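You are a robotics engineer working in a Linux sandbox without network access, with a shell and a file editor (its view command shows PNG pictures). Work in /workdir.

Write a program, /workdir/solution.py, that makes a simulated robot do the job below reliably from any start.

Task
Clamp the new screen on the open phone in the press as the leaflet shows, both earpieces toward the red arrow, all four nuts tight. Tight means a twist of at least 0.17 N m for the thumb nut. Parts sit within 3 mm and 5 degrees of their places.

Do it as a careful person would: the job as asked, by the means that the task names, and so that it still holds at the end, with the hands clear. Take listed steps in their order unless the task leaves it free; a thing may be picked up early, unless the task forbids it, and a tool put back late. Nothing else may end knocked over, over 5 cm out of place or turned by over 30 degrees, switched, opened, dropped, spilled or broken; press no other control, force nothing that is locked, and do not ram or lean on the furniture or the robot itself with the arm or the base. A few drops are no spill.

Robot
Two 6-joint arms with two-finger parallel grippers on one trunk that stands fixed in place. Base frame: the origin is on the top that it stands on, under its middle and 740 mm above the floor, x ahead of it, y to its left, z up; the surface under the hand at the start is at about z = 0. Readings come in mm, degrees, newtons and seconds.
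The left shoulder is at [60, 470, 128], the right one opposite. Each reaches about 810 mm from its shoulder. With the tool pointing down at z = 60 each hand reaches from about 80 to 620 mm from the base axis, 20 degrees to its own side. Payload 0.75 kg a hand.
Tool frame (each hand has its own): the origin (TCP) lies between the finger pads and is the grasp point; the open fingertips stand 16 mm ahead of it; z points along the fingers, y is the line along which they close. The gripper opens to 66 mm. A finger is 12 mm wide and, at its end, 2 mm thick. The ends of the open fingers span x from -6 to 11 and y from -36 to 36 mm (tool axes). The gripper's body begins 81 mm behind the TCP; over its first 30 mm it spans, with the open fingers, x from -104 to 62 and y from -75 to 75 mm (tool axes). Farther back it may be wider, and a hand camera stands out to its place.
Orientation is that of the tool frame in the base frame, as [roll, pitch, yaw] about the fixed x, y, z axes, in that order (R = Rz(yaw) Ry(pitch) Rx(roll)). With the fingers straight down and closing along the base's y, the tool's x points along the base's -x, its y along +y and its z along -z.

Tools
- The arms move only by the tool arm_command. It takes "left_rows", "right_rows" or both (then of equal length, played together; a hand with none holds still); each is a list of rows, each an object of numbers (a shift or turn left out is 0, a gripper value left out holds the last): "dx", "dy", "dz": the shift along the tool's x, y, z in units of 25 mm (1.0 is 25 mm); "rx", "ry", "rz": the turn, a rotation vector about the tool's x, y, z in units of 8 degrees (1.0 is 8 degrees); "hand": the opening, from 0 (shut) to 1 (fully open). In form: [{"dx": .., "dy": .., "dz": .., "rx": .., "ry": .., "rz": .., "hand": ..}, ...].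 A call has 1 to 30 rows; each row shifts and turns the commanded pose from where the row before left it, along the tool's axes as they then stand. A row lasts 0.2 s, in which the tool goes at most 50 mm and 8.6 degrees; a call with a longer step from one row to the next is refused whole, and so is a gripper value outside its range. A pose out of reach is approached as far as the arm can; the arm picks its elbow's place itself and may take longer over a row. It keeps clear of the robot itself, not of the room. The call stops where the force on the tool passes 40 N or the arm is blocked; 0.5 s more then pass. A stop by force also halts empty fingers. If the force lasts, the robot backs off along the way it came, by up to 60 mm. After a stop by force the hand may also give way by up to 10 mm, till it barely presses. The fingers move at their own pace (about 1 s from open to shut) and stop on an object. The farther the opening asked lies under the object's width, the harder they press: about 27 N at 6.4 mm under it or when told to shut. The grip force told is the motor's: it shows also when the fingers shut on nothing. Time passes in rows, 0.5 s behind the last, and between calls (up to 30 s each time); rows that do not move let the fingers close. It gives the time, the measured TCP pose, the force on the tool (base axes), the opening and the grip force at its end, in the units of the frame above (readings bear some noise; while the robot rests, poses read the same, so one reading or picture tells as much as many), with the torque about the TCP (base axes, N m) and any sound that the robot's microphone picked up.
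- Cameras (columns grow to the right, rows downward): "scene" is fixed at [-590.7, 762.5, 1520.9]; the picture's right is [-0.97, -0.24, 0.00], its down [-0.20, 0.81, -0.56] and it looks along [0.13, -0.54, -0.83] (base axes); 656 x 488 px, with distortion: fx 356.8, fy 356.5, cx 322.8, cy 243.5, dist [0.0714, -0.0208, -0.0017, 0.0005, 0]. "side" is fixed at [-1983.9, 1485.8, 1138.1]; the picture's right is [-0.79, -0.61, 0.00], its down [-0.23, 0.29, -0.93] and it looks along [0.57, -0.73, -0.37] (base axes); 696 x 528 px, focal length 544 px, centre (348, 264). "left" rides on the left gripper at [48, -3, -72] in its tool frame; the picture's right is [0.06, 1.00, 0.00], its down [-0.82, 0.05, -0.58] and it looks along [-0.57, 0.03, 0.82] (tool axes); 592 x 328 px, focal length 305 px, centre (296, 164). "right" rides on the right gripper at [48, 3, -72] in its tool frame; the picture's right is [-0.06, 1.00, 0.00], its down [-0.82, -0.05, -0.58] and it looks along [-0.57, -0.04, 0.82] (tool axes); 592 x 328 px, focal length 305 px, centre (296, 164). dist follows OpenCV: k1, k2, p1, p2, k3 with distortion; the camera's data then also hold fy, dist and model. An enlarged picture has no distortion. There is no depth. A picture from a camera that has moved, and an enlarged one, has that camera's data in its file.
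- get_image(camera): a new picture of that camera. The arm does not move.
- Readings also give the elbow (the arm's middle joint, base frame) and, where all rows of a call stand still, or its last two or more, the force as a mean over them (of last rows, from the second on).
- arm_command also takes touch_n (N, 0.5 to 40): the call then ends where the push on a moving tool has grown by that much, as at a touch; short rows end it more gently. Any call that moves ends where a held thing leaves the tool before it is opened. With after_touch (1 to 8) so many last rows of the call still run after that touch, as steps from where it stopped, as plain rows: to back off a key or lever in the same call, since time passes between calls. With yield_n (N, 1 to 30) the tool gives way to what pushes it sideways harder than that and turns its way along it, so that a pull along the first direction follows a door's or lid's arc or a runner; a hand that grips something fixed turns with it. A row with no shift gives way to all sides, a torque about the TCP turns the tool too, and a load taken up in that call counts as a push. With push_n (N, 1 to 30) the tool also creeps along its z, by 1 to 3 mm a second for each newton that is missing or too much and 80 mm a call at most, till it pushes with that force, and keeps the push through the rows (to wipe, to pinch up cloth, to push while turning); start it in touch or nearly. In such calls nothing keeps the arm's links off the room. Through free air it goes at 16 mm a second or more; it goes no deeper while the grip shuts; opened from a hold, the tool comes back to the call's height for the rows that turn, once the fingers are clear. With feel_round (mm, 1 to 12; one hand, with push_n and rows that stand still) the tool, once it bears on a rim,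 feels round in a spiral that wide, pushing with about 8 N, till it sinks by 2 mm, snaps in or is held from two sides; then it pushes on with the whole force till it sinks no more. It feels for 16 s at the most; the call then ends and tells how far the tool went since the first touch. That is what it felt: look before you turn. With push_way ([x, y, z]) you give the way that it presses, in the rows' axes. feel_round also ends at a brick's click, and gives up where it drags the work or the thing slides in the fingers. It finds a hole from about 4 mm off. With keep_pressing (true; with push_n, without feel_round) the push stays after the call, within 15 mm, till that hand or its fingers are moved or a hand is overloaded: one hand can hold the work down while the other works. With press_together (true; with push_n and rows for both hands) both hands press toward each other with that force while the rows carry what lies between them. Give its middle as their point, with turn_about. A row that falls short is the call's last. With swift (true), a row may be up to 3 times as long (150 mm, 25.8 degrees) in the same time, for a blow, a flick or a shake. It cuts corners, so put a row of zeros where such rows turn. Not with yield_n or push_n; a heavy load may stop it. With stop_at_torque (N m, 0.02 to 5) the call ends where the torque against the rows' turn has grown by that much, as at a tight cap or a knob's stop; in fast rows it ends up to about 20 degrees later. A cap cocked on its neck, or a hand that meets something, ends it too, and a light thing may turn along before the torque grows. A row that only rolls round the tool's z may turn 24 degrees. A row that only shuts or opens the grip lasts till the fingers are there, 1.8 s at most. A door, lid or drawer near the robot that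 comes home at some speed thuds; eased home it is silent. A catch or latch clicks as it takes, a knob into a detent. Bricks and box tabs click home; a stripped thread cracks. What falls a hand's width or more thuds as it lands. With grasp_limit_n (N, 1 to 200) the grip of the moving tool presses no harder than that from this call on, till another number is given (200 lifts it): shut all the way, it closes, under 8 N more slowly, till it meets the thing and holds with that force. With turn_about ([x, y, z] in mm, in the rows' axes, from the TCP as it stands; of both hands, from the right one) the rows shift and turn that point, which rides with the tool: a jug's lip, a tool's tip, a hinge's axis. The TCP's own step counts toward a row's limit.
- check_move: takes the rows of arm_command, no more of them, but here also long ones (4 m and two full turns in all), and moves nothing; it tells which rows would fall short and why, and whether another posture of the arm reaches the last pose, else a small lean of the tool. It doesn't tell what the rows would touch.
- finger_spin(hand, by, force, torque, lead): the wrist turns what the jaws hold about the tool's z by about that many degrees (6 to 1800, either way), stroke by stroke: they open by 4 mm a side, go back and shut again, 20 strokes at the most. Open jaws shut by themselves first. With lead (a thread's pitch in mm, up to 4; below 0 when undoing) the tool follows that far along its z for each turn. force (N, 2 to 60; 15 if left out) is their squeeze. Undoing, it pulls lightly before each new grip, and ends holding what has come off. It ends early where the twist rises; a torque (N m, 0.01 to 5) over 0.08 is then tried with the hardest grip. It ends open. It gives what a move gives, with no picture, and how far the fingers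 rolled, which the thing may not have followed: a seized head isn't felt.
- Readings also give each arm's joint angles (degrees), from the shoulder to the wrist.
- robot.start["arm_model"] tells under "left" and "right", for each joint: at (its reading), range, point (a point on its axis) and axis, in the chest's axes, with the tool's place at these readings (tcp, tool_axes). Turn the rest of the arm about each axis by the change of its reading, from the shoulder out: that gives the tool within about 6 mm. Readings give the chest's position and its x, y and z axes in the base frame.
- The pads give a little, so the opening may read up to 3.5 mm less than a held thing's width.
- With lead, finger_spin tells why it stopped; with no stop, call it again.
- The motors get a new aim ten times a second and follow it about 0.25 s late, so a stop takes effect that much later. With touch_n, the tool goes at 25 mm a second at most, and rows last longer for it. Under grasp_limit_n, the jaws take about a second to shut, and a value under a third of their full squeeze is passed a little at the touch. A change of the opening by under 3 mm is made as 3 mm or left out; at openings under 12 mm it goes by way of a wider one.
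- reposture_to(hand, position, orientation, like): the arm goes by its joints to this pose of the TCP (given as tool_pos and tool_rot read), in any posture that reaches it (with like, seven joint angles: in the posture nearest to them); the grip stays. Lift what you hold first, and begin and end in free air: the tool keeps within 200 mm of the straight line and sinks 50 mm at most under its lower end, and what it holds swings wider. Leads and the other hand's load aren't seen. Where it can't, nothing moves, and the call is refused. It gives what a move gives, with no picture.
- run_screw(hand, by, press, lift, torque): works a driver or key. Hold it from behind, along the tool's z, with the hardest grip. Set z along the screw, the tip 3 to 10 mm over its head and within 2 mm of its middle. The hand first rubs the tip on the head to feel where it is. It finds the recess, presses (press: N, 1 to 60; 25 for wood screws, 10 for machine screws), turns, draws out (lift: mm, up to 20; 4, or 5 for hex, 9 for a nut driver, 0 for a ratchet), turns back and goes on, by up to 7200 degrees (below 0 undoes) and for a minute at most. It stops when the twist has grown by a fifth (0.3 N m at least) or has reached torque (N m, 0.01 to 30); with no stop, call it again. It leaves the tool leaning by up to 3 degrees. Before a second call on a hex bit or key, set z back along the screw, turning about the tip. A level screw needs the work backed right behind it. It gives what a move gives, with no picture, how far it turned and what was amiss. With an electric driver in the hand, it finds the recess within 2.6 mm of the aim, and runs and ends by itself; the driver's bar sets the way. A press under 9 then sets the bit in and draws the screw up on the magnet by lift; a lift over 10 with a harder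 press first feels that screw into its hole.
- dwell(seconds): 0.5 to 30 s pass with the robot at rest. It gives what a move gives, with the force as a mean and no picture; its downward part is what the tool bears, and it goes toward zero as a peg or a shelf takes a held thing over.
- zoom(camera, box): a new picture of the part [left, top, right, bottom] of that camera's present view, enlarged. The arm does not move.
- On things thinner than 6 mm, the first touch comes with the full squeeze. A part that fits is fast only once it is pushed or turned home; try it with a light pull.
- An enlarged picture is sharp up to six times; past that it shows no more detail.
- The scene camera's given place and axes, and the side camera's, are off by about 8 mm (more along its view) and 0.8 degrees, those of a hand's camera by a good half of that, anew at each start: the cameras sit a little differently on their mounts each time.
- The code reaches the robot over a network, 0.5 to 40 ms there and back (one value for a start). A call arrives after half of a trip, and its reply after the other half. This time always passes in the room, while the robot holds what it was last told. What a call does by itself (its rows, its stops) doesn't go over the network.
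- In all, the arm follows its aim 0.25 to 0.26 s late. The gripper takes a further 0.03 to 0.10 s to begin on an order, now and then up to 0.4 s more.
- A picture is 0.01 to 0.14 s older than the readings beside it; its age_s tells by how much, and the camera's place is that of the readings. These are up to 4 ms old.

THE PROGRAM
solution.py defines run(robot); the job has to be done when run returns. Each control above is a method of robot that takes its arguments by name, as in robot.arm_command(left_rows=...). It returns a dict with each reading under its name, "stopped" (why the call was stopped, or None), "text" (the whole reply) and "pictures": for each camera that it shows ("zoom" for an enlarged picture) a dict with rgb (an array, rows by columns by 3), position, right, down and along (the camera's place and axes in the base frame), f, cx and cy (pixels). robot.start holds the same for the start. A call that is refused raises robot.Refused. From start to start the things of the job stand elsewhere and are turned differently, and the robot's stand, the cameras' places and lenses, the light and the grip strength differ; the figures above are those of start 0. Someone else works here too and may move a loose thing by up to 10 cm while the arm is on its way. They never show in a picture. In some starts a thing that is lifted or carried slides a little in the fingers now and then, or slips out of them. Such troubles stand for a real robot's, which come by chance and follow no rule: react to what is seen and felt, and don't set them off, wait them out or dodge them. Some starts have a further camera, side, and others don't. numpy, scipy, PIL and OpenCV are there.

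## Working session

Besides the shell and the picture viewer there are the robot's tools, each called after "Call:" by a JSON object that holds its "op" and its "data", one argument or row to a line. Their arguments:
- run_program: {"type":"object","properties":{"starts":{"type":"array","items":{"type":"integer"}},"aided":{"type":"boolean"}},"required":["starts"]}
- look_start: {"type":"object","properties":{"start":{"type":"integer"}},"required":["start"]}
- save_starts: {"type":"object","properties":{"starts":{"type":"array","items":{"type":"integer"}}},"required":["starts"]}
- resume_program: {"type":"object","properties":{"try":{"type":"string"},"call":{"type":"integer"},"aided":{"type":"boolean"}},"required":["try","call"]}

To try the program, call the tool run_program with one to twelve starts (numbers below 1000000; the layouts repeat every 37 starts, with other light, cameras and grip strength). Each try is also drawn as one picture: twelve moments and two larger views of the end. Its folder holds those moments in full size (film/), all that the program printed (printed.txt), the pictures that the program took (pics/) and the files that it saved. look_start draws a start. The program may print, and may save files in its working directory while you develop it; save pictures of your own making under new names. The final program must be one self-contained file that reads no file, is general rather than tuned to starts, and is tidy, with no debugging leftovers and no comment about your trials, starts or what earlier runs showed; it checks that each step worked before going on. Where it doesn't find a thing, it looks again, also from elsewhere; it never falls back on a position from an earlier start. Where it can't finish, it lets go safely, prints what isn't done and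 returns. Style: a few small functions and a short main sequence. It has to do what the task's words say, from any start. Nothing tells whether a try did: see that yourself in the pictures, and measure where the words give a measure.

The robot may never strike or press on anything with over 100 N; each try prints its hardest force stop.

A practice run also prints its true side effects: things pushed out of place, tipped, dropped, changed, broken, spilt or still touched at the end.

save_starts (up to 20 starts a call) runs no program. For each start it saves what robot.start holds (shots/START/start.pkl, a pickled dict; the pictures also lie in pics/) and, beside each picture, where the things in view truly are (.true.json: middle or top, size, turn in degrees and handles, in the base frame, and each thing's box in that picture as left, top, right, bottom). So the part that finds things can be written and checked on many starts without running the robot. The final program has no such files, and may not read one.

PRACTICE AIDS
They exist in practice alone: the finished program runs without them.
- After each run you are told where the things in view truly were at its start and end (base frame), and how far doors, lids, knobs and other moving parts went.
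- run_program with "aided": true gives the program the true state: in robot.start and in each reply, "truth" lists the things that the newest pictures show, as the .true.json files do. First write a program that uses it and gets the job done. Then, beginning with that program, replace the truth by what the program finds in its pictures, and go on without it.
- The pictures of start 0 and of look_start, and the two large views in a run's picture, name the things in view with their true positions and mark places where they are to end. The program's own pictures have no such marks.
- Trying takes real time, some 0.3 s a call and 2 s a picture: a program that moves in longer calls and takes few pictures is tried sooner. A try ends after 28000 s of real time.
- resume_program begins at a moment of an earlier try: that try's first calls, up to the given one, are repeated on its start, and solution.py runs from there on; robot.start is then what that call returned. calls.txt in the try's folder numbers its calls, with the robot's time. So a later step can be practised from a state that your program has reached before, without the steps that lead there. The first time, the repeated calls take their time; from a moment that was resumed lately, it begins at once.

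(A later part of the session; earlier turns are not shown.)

```bash
cd /workdir/dev; cat src/20_edges.py src/40_calibrate.py src/55_search.py; cat x2.py x4.py mkres.py build.sh nl.sh
```

```text
# ---------------------------------------------------------------- fitting shapes to pictures

class View:
    """A picture of a hand camera, with the readings that it was taken at."""

    def __init__(self, arm, picture, scale=1):
        self.arm, self.q, self.opening, scale = arm, arm.q, arm.opening, min(scale, 1)
        self.rgb = cv2.resize(picture['rgb'].astype(np.float32), None, fx=scale, fy=scale, interpolation=cv2.INTER_AREA)
        self.f, self.centre = scale * picture['f'], scale * np.array([picture['cx'], picture['cy']])
        self.blockers = []  # things that may stand in front of what is looked for
        self.size = np.array(self.rgb.shape[1::-1])
        self.place()

    def place(self):
        """Set the camera's pose by the arm's present calibration, and mask the fingers."""
        self.tool = self.arm.tool_at(self.q)
        self.pose = self.tool @ self.arm.mount
        self.free = np.ones(self.rgb.shape[:2], np.uint8)
        for side in (1, -1):
            self.hide(apply(self.tool, (FINGER_HULL + [0, self.opening / 2, 0]) * [1, side, 1]))

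    def hide(self, points):
        """Mask the convex body that these points span."""
        hull = cv2.convexHull(self.project(points).round().astype(np.int32))
        cv2.fillConvexPoly(self.free, hull, 0)
        cv2.polylines(self.free, [hull], True, 0, 5)

    def project(self, points):
        local = (points - self.pose[:3, 3]) @ self.pose[:3, :3]
        return local[..., :2] / np.maximum(local[..., 2:], 5) * self.f + self.centre

    def shows(self, pixels):
        at = np.clip(pixels, 3, self.size - 4)
        return (at == pixels).all(-1) & (self.free[at[..., 1].astype(int), at[..., 0].astype(int)] > 0)


def sample(image, pixels):
    grid = (pixels - .5).astype(np.float32)
    return cv2.remap(image, grid[..., 0], grid[..., 1], cv2.INTER_LINEAR, borderMode=cv2.BORDER_REPLICATE)


def outline_in(view, shape, frame):
    """Where a shape's edges should show: points, pixels, outward normals and colour steps."""
    points, tangents, outward, tints = np.split(shape(apply(inv(frame), view.pose[:3, 3])), 4, 1)
    pixels, ahead, outside = (view.project(apply(frame, points + .1 * d)) for d in (0, tangents, outward))
    normals = unit(ahead - pixels)[:, ::-1] * [1, -1]
    normals *= np.sign(((outside - pixels) * normals).sum(1, keepdims=True))
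    seen = view.shows(pixels)
    if view.blockers:
        places = apply(frame, points)
        rays = places + np.arange(2, 70, 2.5)[:, None, None] * unit(view.pose[:3, 3] - places)
        seen &= np.min([thing.distance(rays) for thing in view.blockers], axis=(0, 1)) > .8
    return points[seen], pixels[seen], normals[seen], tints[seen]


def edge_strength(view, pixels, normals, tints, reach):
    """Colour profiles across the expected edges, and how well each step in them matches."""
    steps = np.arange(-reach, reach + .01, .5)
    across = pixels[:, None] + steps[:, None] * normals[:, None]
    along = normals[:, None, ::-1] * [1, -1]
    profile = sum(sample(view.rgb, across + k * along) for k in (-1.2, 0, 1.2)) / 3
    slope = gaussian_filter1d(profile, 1.6, axis=1, order=1, mode='nearest') * 2
    signed = (slope * tints[:, None]).sum(2)
    strength = np.where(tints.any(1, keepdims=True), signed, norm(slope, axis=2) / 1.7)
    return steps, profile, slope, strength / np.sqrt(profile.mean(2) / 100 + .2)


def find_edges(view, pixels, normals, tints, reach):
    """For each expected edge: how far along its normal it lies, and whether one was found."""
    steps, profile, slope, strength = edge_strength(view, pixels, normals, tints, reach + 2)
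    peaks = (strength >= np.roll(strength, 1, 1)) & (strength >= np.roll(strength, -1, 1))
    best = (np.sqrt(np.maximum(strength, 0)) * peaks * np.exp(-(steps / reach) ** 2)).argmax(1)
    each = np.arange(len(best))
    light = ((profile / 255) ** GAMMA * slope[each, best][:, None]).sum(2)  # blur is even only in linear light
    rise = gaussian_filter1d(light, 1.6, axis=1, order=1, mode='nearest')
    top = np.where(abs(np.arange(len(steps)) - best[:, None]) <= 2, rise, -np.inf).argmax(1).clip(1, len(steps) - 2)
    a, b, c = (rise[each, top + k] for k in (-1, 0, 1))
    shift = steps[top] + .5 * np.clip(.5 * (a - c) / np.minimum(a - 2 * b + c, -1e-9), -1, 1)
    return shift, strength[each, best] > FAINTEST_EDGE


def pixel_slopes(view, frame, points, pixels, normals):
    """How far each edge moves in the picture per mm or degree that its shape moves."""
    nudged = [view.project(apply(frame @ pose(d[:3], d[3:]), points)) for d in np.eye(6) * .01]
    return ((np.array(nudged) - pixels) * normals).sum(2).T * 100


class Fit:
    """A shape's pose fitted to its edges in some views.

    doubt is the spread of the guess along and about the shape's own axes;
    match is the share of the edges that were found where they belong, worst that share in the poorest view.
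    """

    def __init__(self, shape, guess, views, doubt, reaches=(6, 4, 2.5, 2), search=True):
        self.shape, self.views, self.pose, self.match, self.worst, self.count = shape, views, guess, 0, 0, 0
        self.information = prior = np.diag(1 / np.asarray(doubt, float) ** 2)
        if search:
            self.search(np.asarray(doubt))
        for reach in reaches:
            parts = [self.equations(view, reach) for view in views]
            rows = np.vstack(parts)
            if len(rows) < 12:
                return
            slopes, shifts, found = rows[:, :6], rows[:, 6], rows[:, 7]
            moved, step = twist(inv(guess) @ self.pose), np.zeros(6)
            for width in reach * np.array([.7, .5, .35, .25, .2]):
                weights = found / (1 + ((shifts - slopes @ step) / width) ** 2) ** 2 / (EDGE_NOISE * reach / 2) ** 2
                self.information = slopes.T @ (slopes * weights[:, None]) + prior
                step = np.linalg.solve(self.information, slopes.T @ (weights * shifts) - prior @ moved)
            self.pose = self.pose @ pose(step[:3], step[3:])
        hits = [part[:, 7] * (abs(part[:, 6] - part[:, :6] @ step) < .9) for part in parts if len(part)]
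        self.count, self.worst = sum(map(np.sum, hits)), min(map(np.mean, hits))
        self.match = self.count / len(rows)

    def equations(self, view, reach):
        points, pixels, normals, tints = outline_in(view, self.shape, self.pose)
        if not len(points):
            return np.zeros((0, 8))
        return np.c_[(pixel_slopes(view, self.pose, points, pixels, normals), *find_edges(view, pixels, normals, tints, reach))]

    def search(self, doubt):
        """Move to where the shape lies on the strongest edges, out of ever closer clouds of poses."""
        slopes, strengths = [], []
        for view in self.views:
            points, pixels, normals, tints = outline_in(view, self.shape, self.pose)
            if len(points):
                slopes.append(pixel_slopes(view, self.pose, points, pixels, normals))
                strengths.append(edge_strength(view, pixels, normals, tints, SEARCH_REACH)[3])
        if not slopes:
            return
        slopes, strengths = np.vstack(slopes), np.clip(np.vstack(strengths), 0, 3 * FAINTEST_EDGE)
        cloud = np.random.default_rng(0).normal(size=(6000, 6)) * doubt
        moves = np.vstack([np.zeros(6), cloud])
        for blur, closer in ((5, .3), (3, .1), (2, .04), (1.5, 0)):
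            at = np.clip(2 * (moves @ slopes.T + SEARCH_REACH) + .5, 0, 4 * SEARCH_REACH).astype(int)
            score = gaussian_filter1d(strengths, blur, axis=1)[np.arange(len(slopes)), at].mean(1)
            best = moves[np.argsort(.04 * ((moves / doubt) ** 2).sum(1) - score)[:30]]
            moves = np.vstack([best, np.repeat(best, 80, 0) + closer * cloud[:80 * len(best)]])
        self.pose = self.pose @ pose(best[0, :3], best[0, 3:])

    @property
    def merit(self):
        """The match, less where it rests on few edges."""
        return self.match * self.count / (self.count + 6)


# ---------------------------------------------------------------- calibration

def sight(shape, guess, view, doubt):
    """A shape's pose as one view's camera sees it, and the weights for errors against that."""
    rough = Fit(shape, guess, [view], doubt, (9, 6, 4))
    fit = Fit(shape, rough.pose, [view], np.array(doubt) * 3, (4, 2.5, 2), search=False)
    spread = inv(fit.information) + np.diag([.15, .15, .15, .04, .04, .04]) ** 2
    return fit, (view, inv(view.pose) @ fit.pose, np.linalg.cholesky(inv(spread)).T)


def sight_press(view, press):
    """The sighting of the press in a view, or None."""
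    fit, sighting = sight(press_shape, press, view, (12, 12, 6, 2.5, 2.5, 3))
    return sighting if fit.match > .75 and fit.count > 70 else None


def sight_fingers(views):
    """The sighting of the open fingers, which stand still while the rest blurs in the views' mean."""
    first = views[0]
    light = np.mean([(view.rgb / 255) ** GAMMA for view in views], 0)
    mean = View(first.arm, dict(rgb=light ** (1 / GAMMA) * 255, f=first.f, cx=first.centre[0], cy=first.centre[1]))
    mean.free[:] = 1
    fit, sighting = sight(finger_shape(np.mean([view.opening for view in views])), mean.tool, mean, (6, 6, 6, .35, .35, .35))
    return sighting if fit.match > .7 else None


def calibrate(press, sightings, fingers):
    """Fit the arms' joint offsets and camera mounts to their sightings; returns the press's pose."""
    arms = list(sightings)
    doubt = np.r_[30, 30, 10, [1.2, 1.2, 1.2, 4, 4, 4, 5, 5, 5, .5, .5, .5, 1, 1, 1, .5, .5] * len(arms)]

    def adopt(x):
        for arm, part in zip(arms, x[3:].reshape(-1, 17)):
            arm.offsets, arm.mount = part[:6], pose(part[6:9], part[9:12]) @ arm.stated_mount
            arm.base = pose(arm.links.shoulder + part[12:15], (*part[15:], 0)) @ pose(-arm.links.shoulder)
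        return flat(*press[:2, 3] + x[:2], PRESS_TOP, yaw_of(press) + x[2])

    def errors(x):
        at, result = adopt(x), [x / doubt]
        for arm in arms:
            views, seen, weights = zip(*sightings[arm])
            misses = inv(arm.tool_at(np.array([view.q for view in views])) @ arm.mount @ np.array(seen)) @ at
            misses = np.c_[misses[:, :3, 3], Rotation.from_matrix(misses[:, :3, :3]).as_rotvec(degrees=True)]
            result.append((np.array(weights) @ misses[..., None]).ravel())
            if fingers.get(arm):
                result.append(fingers[arm][2] @ twist(inv(arm.mount @ fingers[arm][1])))
        return np.concatenate(result)

    best = least_squares(errors, np.zeros(len(doubt)), x_scale=doubt)
    best = least_squares(errors, best.x, x_scale=doubt, loss='soft_l1', f_scale=2)
    log('calibration', best.x, 'cost', best.cost, len(best.fun))
    return adopt(best.x)


def vantage(arm, point, yaw, pitch, roll, distance):
    """The tool's pose with a point at a distance from the camera, in the free middle of its picture."""
    tool = flat(yaw=yaw) @ DOWN @ pose(turn=(roll, pitch, 0))
    return pose(point - apply(tool @ arm.mount, distance * unit(np.array([0, -.2, 1])))) @ tool


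def bearing(arm, point):
    x, y = point[:2] - arm.links.shoulder[:2]
    return np.degrees(np.arctan2(y, x))


def calibration_poses(arm, press, count=9):
    """Poses that look at the press, as unlike each other as the arm can reach."""
    point = press[:3, 3]
    cases = np.array(list(itertools.product(range(-120, 121, 20), (-20, 0, 20), (-18, 0, 18), (175, 230))))
    poses = np.array([vantage(arm, point, bearing(arm, point) + yaw, *rest) for yaw, *rest in cases])
    x, y, z = poses[:, :3, 3].T
    good = arm.reaches(poses) & arm.reaches(raised(poses, 15)) & (z > 105) & (x < point[0] + 90) & (x > 165)
    cases, poses = cases[good] / [40, 20, 18, 70], poses[good]
    chosen = [norm(cases - [0, 0, 0, 2.5], axis=1).argmin()]
    while len(chosen) < count:
        chosen.append(norm(cases[:, None] - cases[chosen], axis=2).min(1).argmax())
    return poses[sorted(chosen)]


# ---------------------------------------------------------------- searching pictures for things

CELL, DIRECTIONS = 2.5, 24
GROUND = np.stack(np.meshgrid(np.arange(-40, 700, CELL), np.arange(-660, 560, CELL), [0.], indexing='ij'), -1)[:, :, 0]


def sharpness(view, points):
    """How well a view shows these points of a level plane."""
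    rays = points - view.pose[:3, 3]
    return (view.shows(view.project(points)) & (rays @ view.pose[:3, 2] > 20)) * -rays[..., 2] / (rays ** 2).sum(-1)


class Chart:
    """The colour steps in one level plane, each cell as the two sharpest views show it."""

    def __init__(self, views, height):
        self.height, points = height, GROUND + height * UP
        weights = np.array([cv2.erode(sharpness(view, points).astype(np.float32), np.ones((3, 3))) for view in views])
        order = np.argsort(weights, 0)[:-3:-1]
        self.slopes = np.zeros((2, 3) + order.shape, np.float32)
        for number, view in enumerate(views):
            blur = max(CELL * view.f / (view.pose[2, 3] - height) / 3, .5)
            image = 2 * np.sqrt(sample(cv2.GaussianBlur(view.rgb, (0, 0), blur), view.project(points)) + 20)
            np.copyto(self.slopes, np.moveaxis(np.gradient(image, axis=(0, 1)), -1, 1)[:, :, None], where=order == number)
        weights = np.take_along_axis(weights, order, 0) ** 2
        self.weights = weights / (weights.sum(0) + 1e-12)

    def response(self, direction, *tint):
        """Where edges with this outward direction and colour step lie, from 0 to 255."""
        across, along = np.tensordot(np.float32(about(2, direction * 360 / DIRECTIONS).T[:2, :2]), self.slopes, 1)
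        step = np.tensordot(np.float32(tint), across, 1) if any(tint) else abs(across).mean(0)
        step = np.clip(step - abs(along).mean(0), 0, None)
        return np.pad(cv2.dilate(np.uint8(255 * (self.weights * step / (step + .35)).sum(0) + .5), np.ones((2, 2))), 100)

    def spots(self, shape, sweep, count):
        """The likeliest places of a shape, turned by up to sweep degrees: pairs of score and pose."""
        rows, response = shape(1e4 * UP + 1), functools.cache(self.response)
        rows = rows[::1 + len(rows) // 80]
        best, yaws = np.zeros((2,) + GROUND.shape[:2], np.float32)
        for yaw in np.arange(0, sweep, np.degrees(2 * CELL / norm(rows[:, :2], axis=1).max())):
            cells = (rows[:, :3] @ about(2, yaw).T / CELL + 100).round().astype(int)
            directions = ((np.degrees(np.arctan2(rows[:, 7], rows[:, 6])) + yaw) * DIRECTIONS / 360).round() % DIRECTIONS
            score = np.zeros(best.shape, np.uint16)
            for (i, j, _), direction, tint in zip(cells, directions, rows[:, 9:]):
                score += response(direction, *tint)[i:i + best.shape[0], j:j + best.shape[1]]
            yaws[score > best], best = yaw, np.maximum(best, score)
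        peaks = np.argwhere(best == cv2.dilate(best, np.ones((9, 9))))
        peaks = peaks[np.argsort(-best[tuple(peaks.T)])[:count]]
        return [(best[i, j] / 255 / len(rows), flat(*GROUND[i, j, :2] - CELL / 2, self.height, yaws[i, j])) for i, j in peaks]
DONE=8
FLATS=np.array([flat(yaw=22.5+45*k) for k in range(8)])
def regrip(arm, nut, low):
    for _ in range(4):
        tools = nut.pose @ FLATS @ grip_of(NUT, 0, NUT.bite)
        rolls = arm.joints_for(tools)[:, 5]
        first = np.where(rolls > low, rolls, np.inf).argmin()
        arm.set_fingers(NUT_OPENING)
        arm.roll(rolls[first] - arm.q[5])
        arm.hover(tools[first], 1.1)
        arm.set_fingers(0)
        check_grip(arm, NUT)
        log('  regrip',arm.opening,'q6 %.0f'%arm.q[5])
        if arm.opening<23: return
        nut.pose=nut.pose@flat(yaw=30)
def truth(b,tag):
    T=b.robot.get_image(camera='scene')['truth']
    o=' '.join('%s%s'%(t['name'][-4:],np.array(t['centre'][:2]).astype(int).tolist()) for t in T if t['name'] in('pressure plate',) or 'screen' in t['name'][-6:] or 'pad' in t['name'])
    n=sorted((int(t['centre'][0]),int(t['centre'][1]),int(t['centre'][2]),int(t['yaw'])) for t in T if t['name']=='thumb nut')
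    log('TRUTH',tag,o,n,max(a.reply['clock'] for a in b.arms))
def approach(b,nut):
    move=b.plan(nut,nut.pose[None],4,b.arms,True);arm=move.arm
    log('SCREW',arm.side,nut.pose[:3,3].round(1))
    b.travel(arm,arm.leaned(raised(nut.pose@move.grip,22)),NUT_OPENING);z=nut.pose[2,3]
    try: look_at_nut(b,arm,nut)
    except Trouble as e: log('TROUBLE',e)
    arm.glide(raised(nut.pose@move.grip,12),5)
    return arm,*roll_range(b,arm,nut),z
def experiment(b):
    nuts=[t for t in b.things if t.kind is NUT]
    for t in nuts:t.pose=raised(t.pose,-3.5)
    near=lambda x,y:min(nuts,key=lambda t:norm(t.pose[:2,3]-[x,y]))
    order=[near(251,-44),near(186,33),near(186,-44),near(251,33)]
    order[0].pose=raised(order[0].pose,3.3)
    truth(b,'start')
    for nut in order:
        arm,low,high,_=approach(b,nut)
        while (left:=(nut.pose[2,3]-70.4-6.5)*360)>10:
            regrip(arm,nut,low);turn_nut(arm,nut,min(left,high-arm.q[5]))
        let_go(arm);truth(b,'down')
    tight=set()
    for k in range(7):
        for nut in order:
            if nut in tight and k<6: continue
            arm,low,high,z=approach(b,nut);nut.pose[2,3]=z
            regrip(arm,nut,low);tq=[]
            for i in range(12):
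                arm.roll(7.5);tq.append(arm.reply[arm.side+'_ft_torque'][2])
                if tq[-1]>.4: tight.add(nut);break
            nut.pose=nut.pose@flat(z=-len(tq)*7.5/360,yaw=-len(tq)*7.5)
            log('TQ',k,'z %.2f'%(nut.pose[2,3]-70.4),*tq,'op',arm.opening)
            let_go(arm);truth(b,'round %d'%k)
    for nut in order[:2]:
        arm,low,high,z=approach(b,nut);regrip(arm,nut,100);tq=[]
        for i in range(30):
            arm.roll(-4);tq.append(arm.reply[arm.side+'_ft_torque'][2])
        log('UNDO',*tq,'op',arm.opening)
        let_go(arm);truth(b,'undone')
DONE=8
FLATS=np.array([flat(yaw=22.5+45*k) for k in range(8)])
def regrip(arm, nut, low):
    for _ in range(4):
        tools = nut.pose @ FLATS @ grip_of(NUT, 0, NUT.bite)
        rolls = arm.joints_for(tools)[:, 5]
        first = np.where(rolls > low, rolls, np.inf).argmin()
        arm.set_fingers(NUT_OPENING)
        arm.roll(rolls[first] - arm.q[5])
        arm.hover(tools[first], 1.1)
        arm.set_fingers(0)
        check_grip(arm, NUT)
        log('  regrip',arm.opening,'q6 %.0f'%arm.q[5])
        if arm.opening<23: return
        nut.pose=nut.pose@flat(yaw=30)
def truth(b,tag):
    T=b.robot.get_image(camera='scene')['truth']
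    o=' '.join('%s%s'%(t['name'][-4:],np.array(t['centre'][:2]).astype(int).tolist()) for t in T if t['name'] in('pressure plate',) or 'screen' in t['name'][-6:] or 'pad' in t['name'])
    n=sorted((int(t['centre'][0]),int(t['centre'][1]),int(t['centre'][2]),int(t['yaw'])) for t in T if t['name']=='thumb nut')
    log('TRUTH',tag,o,n,max(a.reply['clock'] for a in b.arms))
def approach(b,nut):
    move=b.plan(nut,nut.pose[None],4,b.arms,True);arm=move.arm
    log('SCREW',arm.side,nut.pose[:3,3].round(1))
    b.travel(arm,arm.leaned(raised(nut.pose@move.grip,22)),NUT_OPENING);z=nut.pose[2,3]
    try: look_at_nut(b,arm,nut)
    except Trouble as e: log('TROUBLE',e)
    arm.glide(raised(nut.pose@move.grip,12),5)
    return arm,*roll_range(b,arm,nut),z

def stepping(arm,nut,size,count,tag,stop=9):
    tq=[];q=arm.q[5]
    for i in range(count):
        arm.roll(size);tq.append(arm.reply[arm.side+'_ft_torque'][2])
        if abs(tq[-1])>stop:break
    d=arm.q[5]-q
    if nut: nut.pose=nut.pose@flat(z=-d/360,yaw=-d);nut.total+=d
    log(tag,*tq,'op',arm.opening,'q6 %.0f'%arm.q[5]);return abs(tq[-1])>stop
def fix(b,arm,nut):
    T=b.robot.get_image(camera=arm.side)['truth'];t=min((t for t in T if t['name']=='thumb nut'),key=lambda t:norm(np.array(t['centre'][:2])-nut.pose[:2,3]))
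    e=(nut.yaw0-nut.total-t['yaw']+180)%360-180;nut.total+=e
    nut.pose=flat(*nut.pose[:3,3],t['yaw'])
    log('TOTAL',nut.tag,'depth %.2f'%((nut.total-nut.contact)/360),'yaw',t['yaw'],'corr %.0f'%e,[(t['name'][-4:],t['centre'][:2]) for t in T if t['name']=='pressure plate'],arm.reply['clock'])
def go(b,nut):
    arm=nut.arm;tools=nut.pose@FLATS@grip_of(NUT,0,NUT.bite);tool=tools[abs(arm.joints_for(tools)[:,5]+100).argmin()]
    b.travel(arm,raised(tool,22),NUT_OPENING);fix(b,arm,nut);arm.glide(raised(tool,12),5);return arm
def leave(arm): arm.set_fingers(NUT_OPENING);arm.rise(25,8)
def probe(b,nut,after=0):
    arm=go(b,nut);regrip(arm,nut,-130);stepping(arm,nut,-2,8,'UNDO '+nut.tag);stepping(arm,nut,2,8+after,'FWD '+nut.tag,.5);leave(arm)
def experiment(b):
    nuts=[t for t in b.things if t.kind is NUT]
    for t in nuts:t.pose=raised(t.pose,-3.6)
    near=lambda x,y:min(nuts,key=lambda t:norm(t.pose[:2,3]-[x,y]))
    order=A,B,C,D=[near(251,-44),near(186,33),near(186,-44),near(251,33)]
    A.pose=raised(A.pose,3.2)
    for n,tag,y,c in zip(order,'ABCD',(79+1720,165,139,30),(1814,628,650,611)): n.tag,n.yaw0,n.contact,n.total,n.arm=tag,y,c,0,b.arms[0]
    for depth in(0,.3,.52,.67):
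        for nut in order:
            arm=go(b,nut);want=nut.contact+depth*360
            while want-nut.total>4:
                regrip(arm,nut,-161);left=want-nut.total;fast=min(left-(28 if depth else 0),164-arm.q[5])
                q=arm.q[5];turn_nut(arm,nut,fast);nut.total+=arm.q[5]-q
                if depth: stepping(arm,nut,4,7,'TQ %s %.2f'%(nut.tag,depth),.5);break
            leave(arm)
    stepping(arm,None,2,10,'FREE');stepping(arm,None,-2,10,'FREE');stepping(arm,None,4,10,'FREE')
    for nut in order: probe(b,nut)
    probe(b,D,8)
    for nut in order[:3]: probe(b,nut)
    for nut in order: go(b,nut);leave(arm)
# usage: mkres.py RUN exp.py  -> builds ../solution.py: src + state of that run + experiment
import sys,pickle,os,numpy as np
D=pickle.load(open(f'../runs/{sys.argv[1]}/log.pkl','rb'))
def plain(x):
    if isinstance(x,np.ndarray):return x.tolist()
    if isinstance(x,dict):return {k:plain(v) for k,v in x.items()}
    if isinstance(x,(list,tuple)):return [plain(v) for v in x]
    return x.item() if isinstance(x,np.generic) else x
st=plain({k:v for k,v in D['start'].items() if k not in('text','truth')})
stock=[d for d in D['data'] if d[0]=='stock'][0][2]
open('res.py','w').write(f'\nSTATE={dict(start=st,cal=plain(D["cal"]),press=plain(D["press"]),fixtures=plain([(f[0],f[3]) for f in D["fixtures"][8:]]),stock=plain(stock))!r}\n'+'''
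KN={k.name:k for k in PARTS+[PRESS,STUD,RACK,TRAY,LEAFLET]}
def resumed(robot,done=0):
    """done: how many of the leaflet's steps count as seated"""
    class R:
        start=STATE['start'];Refused=robot.Refused
        def __getattr__(s,n):return getattr(robot,n)
    for p in R.start['pictures'].values():p['rgb']=np.zeros((328,592,3),np.uint8)
    b=Bench(R());now=robot.dwell(seconds=.5);press=b.press=np.array(STATE['press']);b.surveys=1
    for a in b.arms:
        a.offsets,a.mount,a.base=map(np.array,STATE['cal'][a.side]);a.read(now);a.sync()
    b.fixtures+=[Thing(KN[n],np.array(p)) for n,p in STATE['fixtures']];b.studs=[stud_frame(b,t.pose) for t in b.fixtures if t.kind is STUD]
    steps=assembly(press,b.studs)[:done];kinds=[s[0] for s in steps]
    b.things=[Thing(KN[n],np.array(p)) for n,p,_ in STATE['stock'] if KN[n] not in kinds]
    for k,places,_ in steps:
        for p in places: t=Thing(k,p);t.seated=True;b.things.append(t)
    b.dump=lambda:pickle.dump(dict(start=STATE['start'],data=DATA,press=press,fixtures=names(b.fixtures),cal={a.side:(a.offsets,a.mount,a.base) for a in b.arms}),open('log.pkl','wb'))
    return b
def run(robot):
    b=resumed(robot,DONE)
    try: experiment(b)
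    except Exception:
        import traceback;log(traceback.format_exc());print(traceback.format_exc()[-500:])
    b.dump()
'''+open(sys.argv[2]).read())
os.system('./build.sh res.py')
#!/bin/bash
# usage: build.sh [experiment.py]
cd /workdir/dev; cat src/*.py $1 > ../solution.py; python3 -m py_compile ../solution.py && wc -l ../solution.py
#!/bin/bash
# compact nut log
awk '/^SCREW .*True/{c++} c>=1' $1/out.txt | grep -E "turn|nut \[|SCREW|TROUBLE|FINI" | grep -v "refit\|sits" | sed 's/\[ */[/g' | awk '{ if ($1=="turn" && $2<8 && $2>-8) {printf "%s ", $7; s=1; op=$9} else { if(s) printf "(op %s)\n", op; s=0; print substr($0,1,75)} }'
```

```bash
cd /workdir; ls runs | tr '\n' ' '; echo; grep -l finger_spin dev/*.py dev/src/*.py runs/*/calls.txt 2>/dev/null; cat dev/x3.py; cat runs/022*/out.txt | grep -v "hover\|refit" | cut -c1-260 | tail -40
```

```text
002_start0 003_start0 004_start1 005_start0 005_start17 005_start4 005_start9 006_start0 007_start6 008_start6 009_start0 009_start13 009_start17 009_start3 009_start4 009_start9 010_start3 010_start4 011_start3 011_start4 011_start6 012_start0 012_start13 012_start3 013_start3 013_start4 014_start18 014_start2 014_start6 015_start3 015_start4 015_start6 016_start12 016_start14 016_start16 016_start18 016_start19 016_start4 016_start6 016_start8 017_start12 018_start0 018_start1 018_start10 018_start11 018_start13 018_start15 018_start17 018_start2 018_start3 018_start5 018_start7 018_start9 019_start0 019_start1 019_start11 019_start13 019_start14 019_start15 019_start16 019_start19 019_start2 019_start5 019_start7 019_start9 020_start16 021_start16 022_start16 023_start16 024_start16 
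dev/e5.py
dev/e7.py
dev/x3.py
runs/014_start18/calls.txt
runs/014_start2/calls.txt
runs/014_start6/calls.txt
runs/016_start12/calls.txt
runs/016_start16/calls.txt
runs/016_start18/calls.txt
runs/016_start6/calls.txt
runs/023_start16/calls.txt
DONE=0
FLATS=np.array([flat(yaw=22.5+45*k) for k in range(8)])
def regrip(arm, nut, low):
    for _ in range(4):
        tools = nut.pose @ FLATS @ grip_of(NUT, 0, NUT.bite)
        rolls = arm.joints_for(tools)[:, 5]
        first = np.where(rolls > low, rolls, np.inf).argmin()
        arm.set_fingers(NUT_OPENING)
        arm.roll(rolls[first] - arm.q[5])
        arm.hover(tools[first], 1.1)
        arm.set_fingers(0)
        check_grip(arm, NUT)
        log('  regrip',arm.opening,'q6 %.0f'%arm.q[5])
        if arm.opening<23: return
        nut.pose=nut.pose@flat(yaw=30)
def truth(b,tag):
    T=b.robot.get_image(camera='scene')['truth']
    o=' '.join('%s%s'%(t['name'][-4:],np.array(t['centre'][:2]).astype(int).tolist()) for t in T if t['name'] in('pressure plate',) or 'screen' in t['name'][-6:] or 'pad' in t['name'])
    n=sorted((int(t['centre'][0]),int(t['centre'][1]),int(t['centre'][2]),int(t['yaw'])) for t in T if t['name']=='thumb nut')
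    log('TRUTH',tag,o,n,max(a.reply['clock'] for a in b.arms))
def approach(b,nut):
    move=b.plan(nut,nut.pose[None],4,b.arms,True);arm=move.arm
    log('SCREW',arm.side,nut.pose[:3,3].round(1))
    b.travel(arm,arm.leaned(raised(nut.pose@move.grip,22)),NUT_OPENING);z=nut.pose[2,3]
    try: look_at_nut(b,arm,nut)
    except Trouble as e: log('TROUBLE',e)
    arm.glide(raised(nut.pose@move.grip,12),5)
    return arm,*roll_range(b,arm,nut),z

def stepping(arm,size,count,tag,stop=9):
    tq=[]
    for i in range(count):
        arm.roll(size);tq.append(arm.reply[arm.side+'_ft_torque'][2])
        if abs(tq[-1])>stop:break
    log(tag,*tq,'op',arm.opening,'q6',arm.q[5]);return abs(tq[-1])>stop
def experiment(b):
    screw0=screw
    globals()['screw']=lambda *a:None
    places=assembly(b.press,b.studs)[-1]
    install(b,NUT,[places[1][int(np.argmin([norm(p[:2,3]-[186,-44]) for p in places[1]]))]],places[2])
    nut=[t for t in b.things if t.seated][0];truth(b,'placed')
    arm,low,high,_=approach(b,nut);stopped=False
    for k in range(11):
        regrip(arm,nut,low)
        if not turn_nut(arm,nut,high-arm.q[5],stop_at_torque=.2): stopped=True;break
    let_go(arm);truth(b,'run down')
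    arm,low,high,_=approach(b,nut)
    regrip(arm,nut,0);stepping(arm,4,15,'FWD',.45);arm.read(b.robot.dwell(seconds=2));stepping(arm,-2,14,'UNDO');stepping(arm,4,15,'FWD',.45)
    arm.set_fingers(NUT_OPENING);arm.read(b.robot.dwell(seconds=5));arm.set_fingers(0);stepping(arm,-2,10,'UNDO');stepping(arm,-20,3,'UNDO')
    log(b.robot.get_image(camera=arm.side)['truth'])
    r=b.robot.finger_spin(hand=arm.side,by=200,force=30,torque=.3,lead=1);log('SPIN',tail(r));arm.read(r);arm.sync()
    truth(b,'spun');let_go(arm)
    arm,low,high,_=approach(b,nut);regrip(arm,nut,0);stepping(arm,-2,10,'UNDO');let_go(arm);truth(b,'end')
PICK thumb nut left 155.7
  sits thumb nut [117.1  -6.2 -67.5   0.1  -0.4 -11.4]
  grip [ -0.   0.   6.  -0.  -0. -15.] 37.0 [-64.  45.  60.  -0.  75. -50.] [-76.  37.  60.  -1.  82.   2.]
   sink 7.1 [-0.13 -1.21  1.32] [-0.5, -1.0, 5.3]
   sink 0.0 [-0.03 -0.91  0.75] [0.4, -2.4, 5.2]
  shut 22.2 [-0.27  0.8  -0.96] 33.0
  hold [-0.6  0.2  0.7  0.2  0.2  3.3] 0.98 42 opening 22.2
   sink 0.0 [-0.06 -0.09 -0.1 ] [0.7, -6.0, 10.2]
  hold [ 0.1  0.  -0.  -0.  -0.7  0.7] 0.64 27 opening 22.2
  gate 2.6 True [-0.04  0.05  0.14]
   sink 0.0 [-0.16 -0.09 -2.1 ] [3.4, -15.2, 16.0]
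   turn 166 True q6 164 tq 0.02 op 22.2 [-0.4 -0.3 -0.5] [1.3, -7.7, 9.0] 206.4
Traceback (most recent call last):
  File "solution.py", line 1577, in run
    try: experiment(b)
         ~~~~~~~~~~^^^
  File "solution.py", line 1620, in experiment
    install(b,NUT,[places[1][int(np.argmin([norm(p[:2,3]-[186,-44]) for p in places[1]]))]],places[2])
    ~~~~~~~^^^^^^^^^^^^^^^^^^^^^^^^^^^^^^^^^^^^^^^^^^^^^^^^^^^^^^^^^^^^^^^^^^^^^^^^^^^^^^^^^^^^^^^^^^^
  File "solution.py", line 1488, in install
    raise Trouble('the %s does not sit in its place' % kind.name)
<run_path>.Trouble: the thumb nut does not sit in its place
```

```bash
cd /workdir; cat runs/024*/out.txt | grep -v "hover\|refit\|  turn" | cut -c1-220 | tail -75
```

```text
TOTAL A depth 0.00 yaw -15.0 corr 1 [('late', [218.0, -5.0])] 1663.6
  regrip 22.0 q6 -124
TQ A 0.30 0.1 0.1 0.16 0.16 0.23 0.17 0.27 op 22.0 q6 -17
TOTAL B depth -0.00 yaw -102.0 corr -0 [('late', [218.0, -5.0])] 1685.7
  regrip 22.0 q6 -117
TQ B 0.30 0.14 0.12 0.13 0.12 0.13 0.17 0.14 op 22.0 q6 -8
TOTAL C depth 0.00 yaw -151.0 corr 0 [('late', [218.0, -5.0])] 1707.5
  regrip 22.0 q6 -160
TQ C 0.30 0.08 0.08 0.07 0.16 0.14 0.08 0.12 op 22.0 q6 -53
TOTAL D depth -0.01 yaw 142.0 corr -2 [('late', [218.0, -5.0])] 1727.3
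  regrip 22.0 q6 -143
TQ D 0.30 0.07 0.09 0.07 0.13 0.1 0.1 0.14 op 22.0 q6 -32
TOTAL A depth 0.24 yaw -100.0 corr -22 [('late', [218.0, -5.0])] 1748.5
  regrip 22.0 q6 -129
TQ A 0.52 0.18 0.23 0.19 0.29 0.22 0.28 0.23 op 22.0 q6 -28
TOTAL B depth 0.30 yaw 150.0 corr -0 [('late', [218.0, -5.0])] 1769.4
  regrip 22.0 q6 -144
TQ B 0.52 0.23 0.2 0.28 0.23 0.23 0.25 0.28 op 22.0 q6 -65
TOTAL C depth 0.25 yaw 118.0 corr -17 [('late', [217.0, -5.0])] 1789.1
  regrip 22.0 q6 -160
TQ C 0.52 0.08 0.14 0.06 0.11 0.2 0.15 0.16 op 22.0 q6 -64
TOTAL D depth 0.30 yaw 32.0 corr -0 [('late', [217.0, -5.0])] 1809.5
  regrip 22.0 q6 -123
TQ D 0.52 0.18 0.24 0.17 0.2 0.24 0.19 0.27 op 22.0 q6 -44
TOTAL A depth 0.29 yaw -119.0 corr -82 [('late', [217.0, -5.0])] 1829.8
  regrip 22.0 q6 -155
TQ A 0.67 0.16 0.2 0.15 0.18 0.21 0.2 0.25 op 22.2 q6 -18
TOTAL B depth 0.49 yaw 82.0 corr -11 [('late', [217.0, -5.0])] 1852.8
  regrip 22.0 q6 -121
TQ B 0.67 0.29 0.27 0.23 0.28 0.3 0.32 0.33 op 22.0 q6 -56
TOTAL C depth 0.41 yaw 60.0 corr -37 [('late', [217.0, -5.0])] 1872.4
  regrip 22.0 q6 -146
TQ C 0.67 0.09 0.12 0.13 0.18 0.15 0.18 0.19 op 22.0 q6 -55
TOTAL D depth 0.49 yaw -38.0 corr -9 [('late', [217.0, -5.0])] 1891.9
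  regrip 22.0 q6 -143
TQ D 0.67 0.18 0.2 0.27 0.23 0.31 0.27 0.29 op 22.0 q6 -79
FREE 0.03 0.04 0.02 0.04 0.07 0.1 0.04 0.04 0.08 0.07 op 42.0 q6 -59
FREE 0.01 -0.02 -0.07 -0.04 0.0 -0.06 -0.04 -0.07 -0.06 -0.08 op 42.0 q6 -79
FREE 0.05 0.02 0.07 -0.02 0.03 0.0 0.03 0.0 -0.01 0.02 op 42.0 q6 -39
TOTAL A depth 0.66 yaw 107.0 corr -2 [('late', [217.0, -5.0])] 1932.8
  regrip 22.0 q6 -111
UNDO A -0.06 -0.04 -0.08 -0.11 -0.08 -0.11 -0.06 -0.1 op 22.0 q6 -127
FWD A 0.01 0.06 0.01 0.08 0.07 0.04 0.07 0.1 op 22.0 q6 -111
TOTAL B depth 0.66 yaw 18.0 corr -1 [('late', [217.0, -5.0])] 1957.1
  regrip 22.0 q6 -102
UNDO B -0.16 -0.15 -0.12 -0.11 -0.06 -0.1 -0.1 -0.07 op 22.0 q6 -117
FWD B 0.12 0.09 0.16 0.14 0.17 0.16 0.23 0.2 op 22.0 q6 -103
TOTAL C depth 0.67 yaw -31.0 corr -0 [('late', [217.0, -5.0])] 1981.7
  regrip 22.0 q6 -100
UNDO C -0.25 -0.3 -0.24 -0.28 -0.25 -0.24 -0.28 -0.27 op 22.0 q6 -115
FWD C 0.15 0.26 0.26 0.3 0.28 0.32 0.28 0.36 op 22.0 q6 -102
TOTAL D depth 0.67 yaw -101.0 corr -0 [('late', [217.0, -5.0])] 2006.9
  regrip 22.0 q6 -124
UNDO D -0.28 -0.26 -0.29 -0.24 -0.21 -0.18 -0.22 -0.22 op 22.0 q6 -139
FWD D 0.24 0.27 0.29 0.31 0.32 0.28 0.25 0.33 op 22.0 q6 -125
TOTAL D depth 0.66 yaw -100.0 corr 0 [('late', [217.0, -5.0])] 2032.1
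  regrip 22.0 q6 -126
UNDO D -0.26 -0.24 -0.25 -0.21 -0.22 -0.2 -0.2 -0.24 op 22.0 q6 -141
FWD D 0.22 0.27 0.24 0.28 0.27 0.27 0.3 0.33 0.33 0.31 0.26 0.3 0.33 0.32 0.33 0.35 op 22.0 q6 -111
TOTAL A depth 0.66 yaw 107.0 corr 0 [('late', [217.0, -5.0])] 2062.3
  regrip 22.0 q6 -111
UNDO A -0.08 -0.11 -0.06 -0.11 -0.03 -0.09 -0.08 -0.06 op 22.0 q6 -126
FWD A 0.08 0.05 0.06 0.08 0.09 0.07 0.09 0.06 op 22.0 q6 -111
TOTAL B depth 0.66 yaw 18.0 corr 1 [('late', [217.0, -5.0])] 2086.3
  regrip 22.0 q6 -102
UNDO B -0.13 -0.12 -0.1 -0.1 -0.09 -0.03 -0.05 -0.05 op 22.0 q6 -117
FWD B 0.12 0.08 0.11 0.1 0.11 0.11 0.16 0.2 op 22.0 q6 -103
TOTAL C depth 0.66 yaw -29.0 corr -1 [('late', [217.0, -5.0])] 2110.1
  regrip 22.0 q6 -102
UNDO C -0.22 -0.28 -0.31 -0.28 -0.29 -0.21 -0.25 -0.24 op 22.0 q6 -117
FWD C 0.28 0.27 0.28 0.3 0.28 0.34 0.34 0.34 op 22.0 q6 -103
TOTAL A depth 0.66 yaw 108.0 corr -1 [('late', [217.0, -5.0])] 2134.0
TOTAL B depth 0.66 yaw 19.0 corr -0 [('late', [217.0, -5.0])] 2139.5
TOTAL C depth 0.66 yaw -28.0 corr 0 [('late', [217.0, -5.0])] 2145.0
TOTAL D depth 0.70 yaw -114.0 corr -0 [('late', [217.0, -5.0])] 2150.4
```

```bash
cd /workdir; cat runs/023*/out.txt | grep -v "hover\|refit\|sink" | cut -c1-330 | tail -50; echo; cat runs/021*/out.txt | grep  "TQ\|UNDO" | cut -c1-200; ls runs/023*; cat runs/023*/printed.txt | tail -20
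```

```text
PICK thumb nut left 155.7
  sits thumb nut [117.2  -6.2 -67.5   0.2  -0.4 -11.5]
  grip [ -0.   0.   6.  -0.  -0. -15.] 37.0 [-64.  45.  60.  -0.  75. -50.] [-76.  37.  60.  -1.  82.   2.]
  shut 22.4 [-0.04  2.17 -4.02] 33.1
  hold [-0.6  0.2  0.3  0.1 -0.3  2.1] 1.0 42 opening 22.4
  hold [ 0.1  0.  -0.2  0.1 -1.   1.1] 0.71 30 opening 22.2
  gate 2.6 True [-0.09  0.18  0.4 ]
   turn 164 True q6 164 tq 0.05 op 22.2 [-0.9 -0.2 -4.3] [1.3, -8.8, 8.2] 213.9
  sits thumb nut [ 0.2 -0.4 -0.3  0.  -0.4 -2.3]
DONE thumb nut 218.8
TRUTH placed reen[261, 215]  pad[336, 214] late[123, -176] [(65, -79, 7, 164), (185, -44, 74, 103), (251, -297, 7, -60), (299, -108, 7, 0)] 218.8
SCREW left [185.8 -43.6  81.5]
  nut [ 0.17  0.27 11.05] yaw 12.9 ray [-20.  44. 101.]
  regrip 23.5 q6 -139
  regrip 23.3 q6 -124
  regrip 22.0 q6 -154
   turn 318 True q6 164 tq -0.01 op 22.0 [-0.5  0.3  0.2] [-3.6, 12.4, -2.4] 250.6
  regrip 22.0 q6 -150
   turn 315 True q6 165 tq 0.03 op 22.0 [ 0.6  0.6 -1.4] [-2.4, 8.1, -1.3] 263.5
  regrip 22.0 q6 -151
   turn 315 True q6 164 tq 0.02 op 22.0 [ 0.   0.4 -0.2] [2.3, -10.2, 2.6] 276.1
  regrip 22.0 q6 -150
   turn 314 True q6 164 tq 0.0 op 22.0 [ 0.1  0.  -0.1] [-2.3, 6.5, -0.2] 288.9
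  regrip 22.0 q6 -151
   turn 315 True q6 164 tq 0.0 op 22.0 [-0.2 -1.4  1.1] [-2.0, 14.3, -2.2] 301.6
  regrip 22.0 q6 -151
   turn 315 True q6 165 tq 0.0 op 22.0 [-0.4 -0.6 -1. ] [4.5, -20.3, 7.4] 314.8
  regrip 22.0 q6 -151
STOP stopped in row 7 (left hand): the torque grew by the amount asked; the commanded pose is n [182.81 -42.09  83.81] 331.1
   turn 107 False q6 -44 tq 0.09 op 22.2 [-3.2  1.2  1.5] [-3.7, 14.9, -1.7] 331.8
TRUTH run down reen[261, 215]  pad[336, 214] late[123, -176] [(65, -79, 7, 164), (185, -44, 69, -91), (251, -297, 7, -60), (299, -108, 7, 0)] 336.0
SCREW right [185.8 -43.6  75.9]
  nut [-0.17  0.39  5.66] yaw 28.9 ray [-14. -45. 103.]
  regrip 22.0 q6 5
FWD 0.42 0.6 op 22.4 q6 10.588937813105408
UNDO 0.06 -0.11 -0.12 -0.28 -0.36 -0.3 -0.33 -0.32 -0.31 -0.31 -0.18 -0.25 -0.23 -0.11 op 22.0 q6 -14.012170593512138
FWD 0.21 0.29 0.28 0.37 0.37 0.44 0.58 op 22.4 q6 10.694877954898853
UNDO -0.15 -0.24 -0.25 -0.35 -0.34 -0.37 -0.38 -0.29 -0.28 -0.28 op 22.0 q6 -8.029756864923328
UNDO -0.1 -0.08 -0.1 op 22.0 q6 -68.16097202845513
[{'name': 'press bed', 'centre': [233.0, 333.0, 18.0], 'size': [122.0, 58.0, 8.0], 'yaw': 0.0, 'tilt': 0, 'foot_top_z': [14.0, 22.0]}, {'name': 'open phone', 'centre': [180.0, 214.0, 18.0], 'size': [122.0, 58.0, 8.0], 'yaw': -90.0, 'tilt': 0, 'foot_top_z': [14.0, 22.0]}, {'name': 'new screen', 'centre': [261.0, 215.0, 15.0], 'si
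SPIN fingers rolled: 75.0 | strokes: 2 | stopped: the twist at the wrist rose to the torque asked for
TRUTH spun reen[261, 215]  pad[336, 214] late[123, -176] [(65, -79, 7, 164), (185, -44, 69, -91)] 415.4
SCREW right [185.8 -43.6  76.1]
  nut [-0.04  0.51  5.48] yaw 29.5 ray [-10. -48.  97.]
  regrip 22.0 q6 4
UNDO -0.36 -0.35 -0.35 -0.33 -0.35 -0.3 -0.27 -0.26 -0.21 -0.11 op 22.0 q6 -14.907614034362563
TRUTH end reen[261, 215]  pad[336, 214] late[123, -176] [(65, -79, 7, 164), (185, -44, 69, -72)] 440.8

TQ 0 z 6.25 0.03 0.05 0.02 0.04 0.02 0.01 0.07 0.04 0.05 0.08 0.04 0.05 op 22.0
TQ 0 z 6.25 0.05 0.05 0.04 0.09 0.01 0.09 0.03 0.12 0.03 0.1 0.05 0.09 op 22.0
TQ 0 z 6.25 0.02 0.07 0.05 0.11 0.02 0.05 0.08 0.11 0.07 0.09 0.12 0.06 op 22.0
TQ 0 z 6.25 0.03 0.04 0.03 0.04 0.06 0.02 0.09 0.01 0.02 0.08 0.06 0.06 op 22.0
TQ 1 z 6.00 0.0 0.02 0.09 0.1 0.12 0.12 0.05 0.12 0.06 0.11 0.14 0.21 op 22.0
TQ 1 z 6.00 0.06 0.04 0.01 0.08 0.08 0.07 0.11 0.11 0.11 0.17 0.15 0.11 op 22.0
TQ 1 z 6.00 0.05 0.02 0.11 0.08 0.07 0.15 0.08 0.06 0.02 0.09 0.07 0.03 op 22.0
TQ 1 z 6.00 0.04 0.01 0.07 0.02 0.07 0.06 0.09 0.09 0.08 0.09 0.12 0.11 op 22.0
TQ 2 z 5.75 0.17 0.19 0.17 0.23 0.22 0.32 0.26 0.3 0.27 0.31 0.25 0.36 op 22.0
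TQ 2 z 5.75 0.17 0.12 0.11 0.22 0.13 0.22 0.24 0.23 0.21 0.17 0.24 0.21 op 22.0
TQ 2 z 5.75 0.07 0.08 0.06 0.06 0.1 0.06 0.08 0.08 0.06 0.05 0.08 0.06 op 22.0
TQ 2 z 5.75 0.07 0.04 0.07 0.05 0.05 0.06 0.01 0.03 0.08 0.04 0.07 0.09 op 22.0
TQ 3 z 5.71 0.32 0.43 op 22.2
TQ 3 z 5.50 0.19 0.18 0.2 0.22 0.26 0.24 0.28 0.32 0.36 0.39 0.34 0.35 op 22.0
TQ 3 z 5.50 0.04 0.1 0.07 0.09 0.11 0.05 0.11 0.07 0.07 0.09 0.17 0.07 op 22.0
TQ 3 z 5.50 0.05 0.13 0.17 0.16 0.18 0.17 0.22 0.21 0.25 0.27 0.31 0.33 op 22.0
TQ 4 z 5.40 0.23 0.2 0.33 0.31 0.52 op 22.7
TQ 4 z 5.25 0.07 0.1 0.04 0.1 0.13 0.04 0.18 0.16 0.12 0.18 0.24 0.18 op 22.0
TQ 4 z 5.40 0.29 0.34 0.39 0.38 0.41 op 22.0
TQ 5 z 5.07 0.3 0.27 0.32 0.28 0.33 0.4 0.38 0.39 0.45 op 22.2
TQ 6 z 5.50 0.09 0.07 0.08 0.06 0.05 0.11 0.11 0.1 0.1 0.5 op 23.1
TQ 6 z 5.38 0.54 op 22.4
TQ 6 z 5.04 0.46 op 22.2
TQ 6 z 5.38 0.46 op 22.2
UNDO -0.04 -0.05 -0.02 -0.07 -0.03 -0.1 -0.08 -0.05 -0.03 -0.06 -0.03 -0.04 -0.05 -0.06 -0.03 -0.02 -0.06 -0.11 -0.04 -0.05 -0.05 0.0 -0.04 -0.04 -0.08 -0.08 -0.1 -0.12 -0.1 -0.08 op 22.2
UNDO -0.06 -0.03 -0.04 -0.11 -0.07 -0.1 -0.07 -0.09 -0.11 -0.08 -0.1 -0.11 -0.07 -0.1 -0.13 -0.05 -0.05 -0.1 -0.06 -0.07 -0.1 -0.07 -0.04 -0.09 -0.04 -0.09 -0.05 -0.09 -0.01 -0.09 op 22.0
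calls.txt
film
film.png
log.pkl
out.txt
pics
printed.txt
solution.py
```

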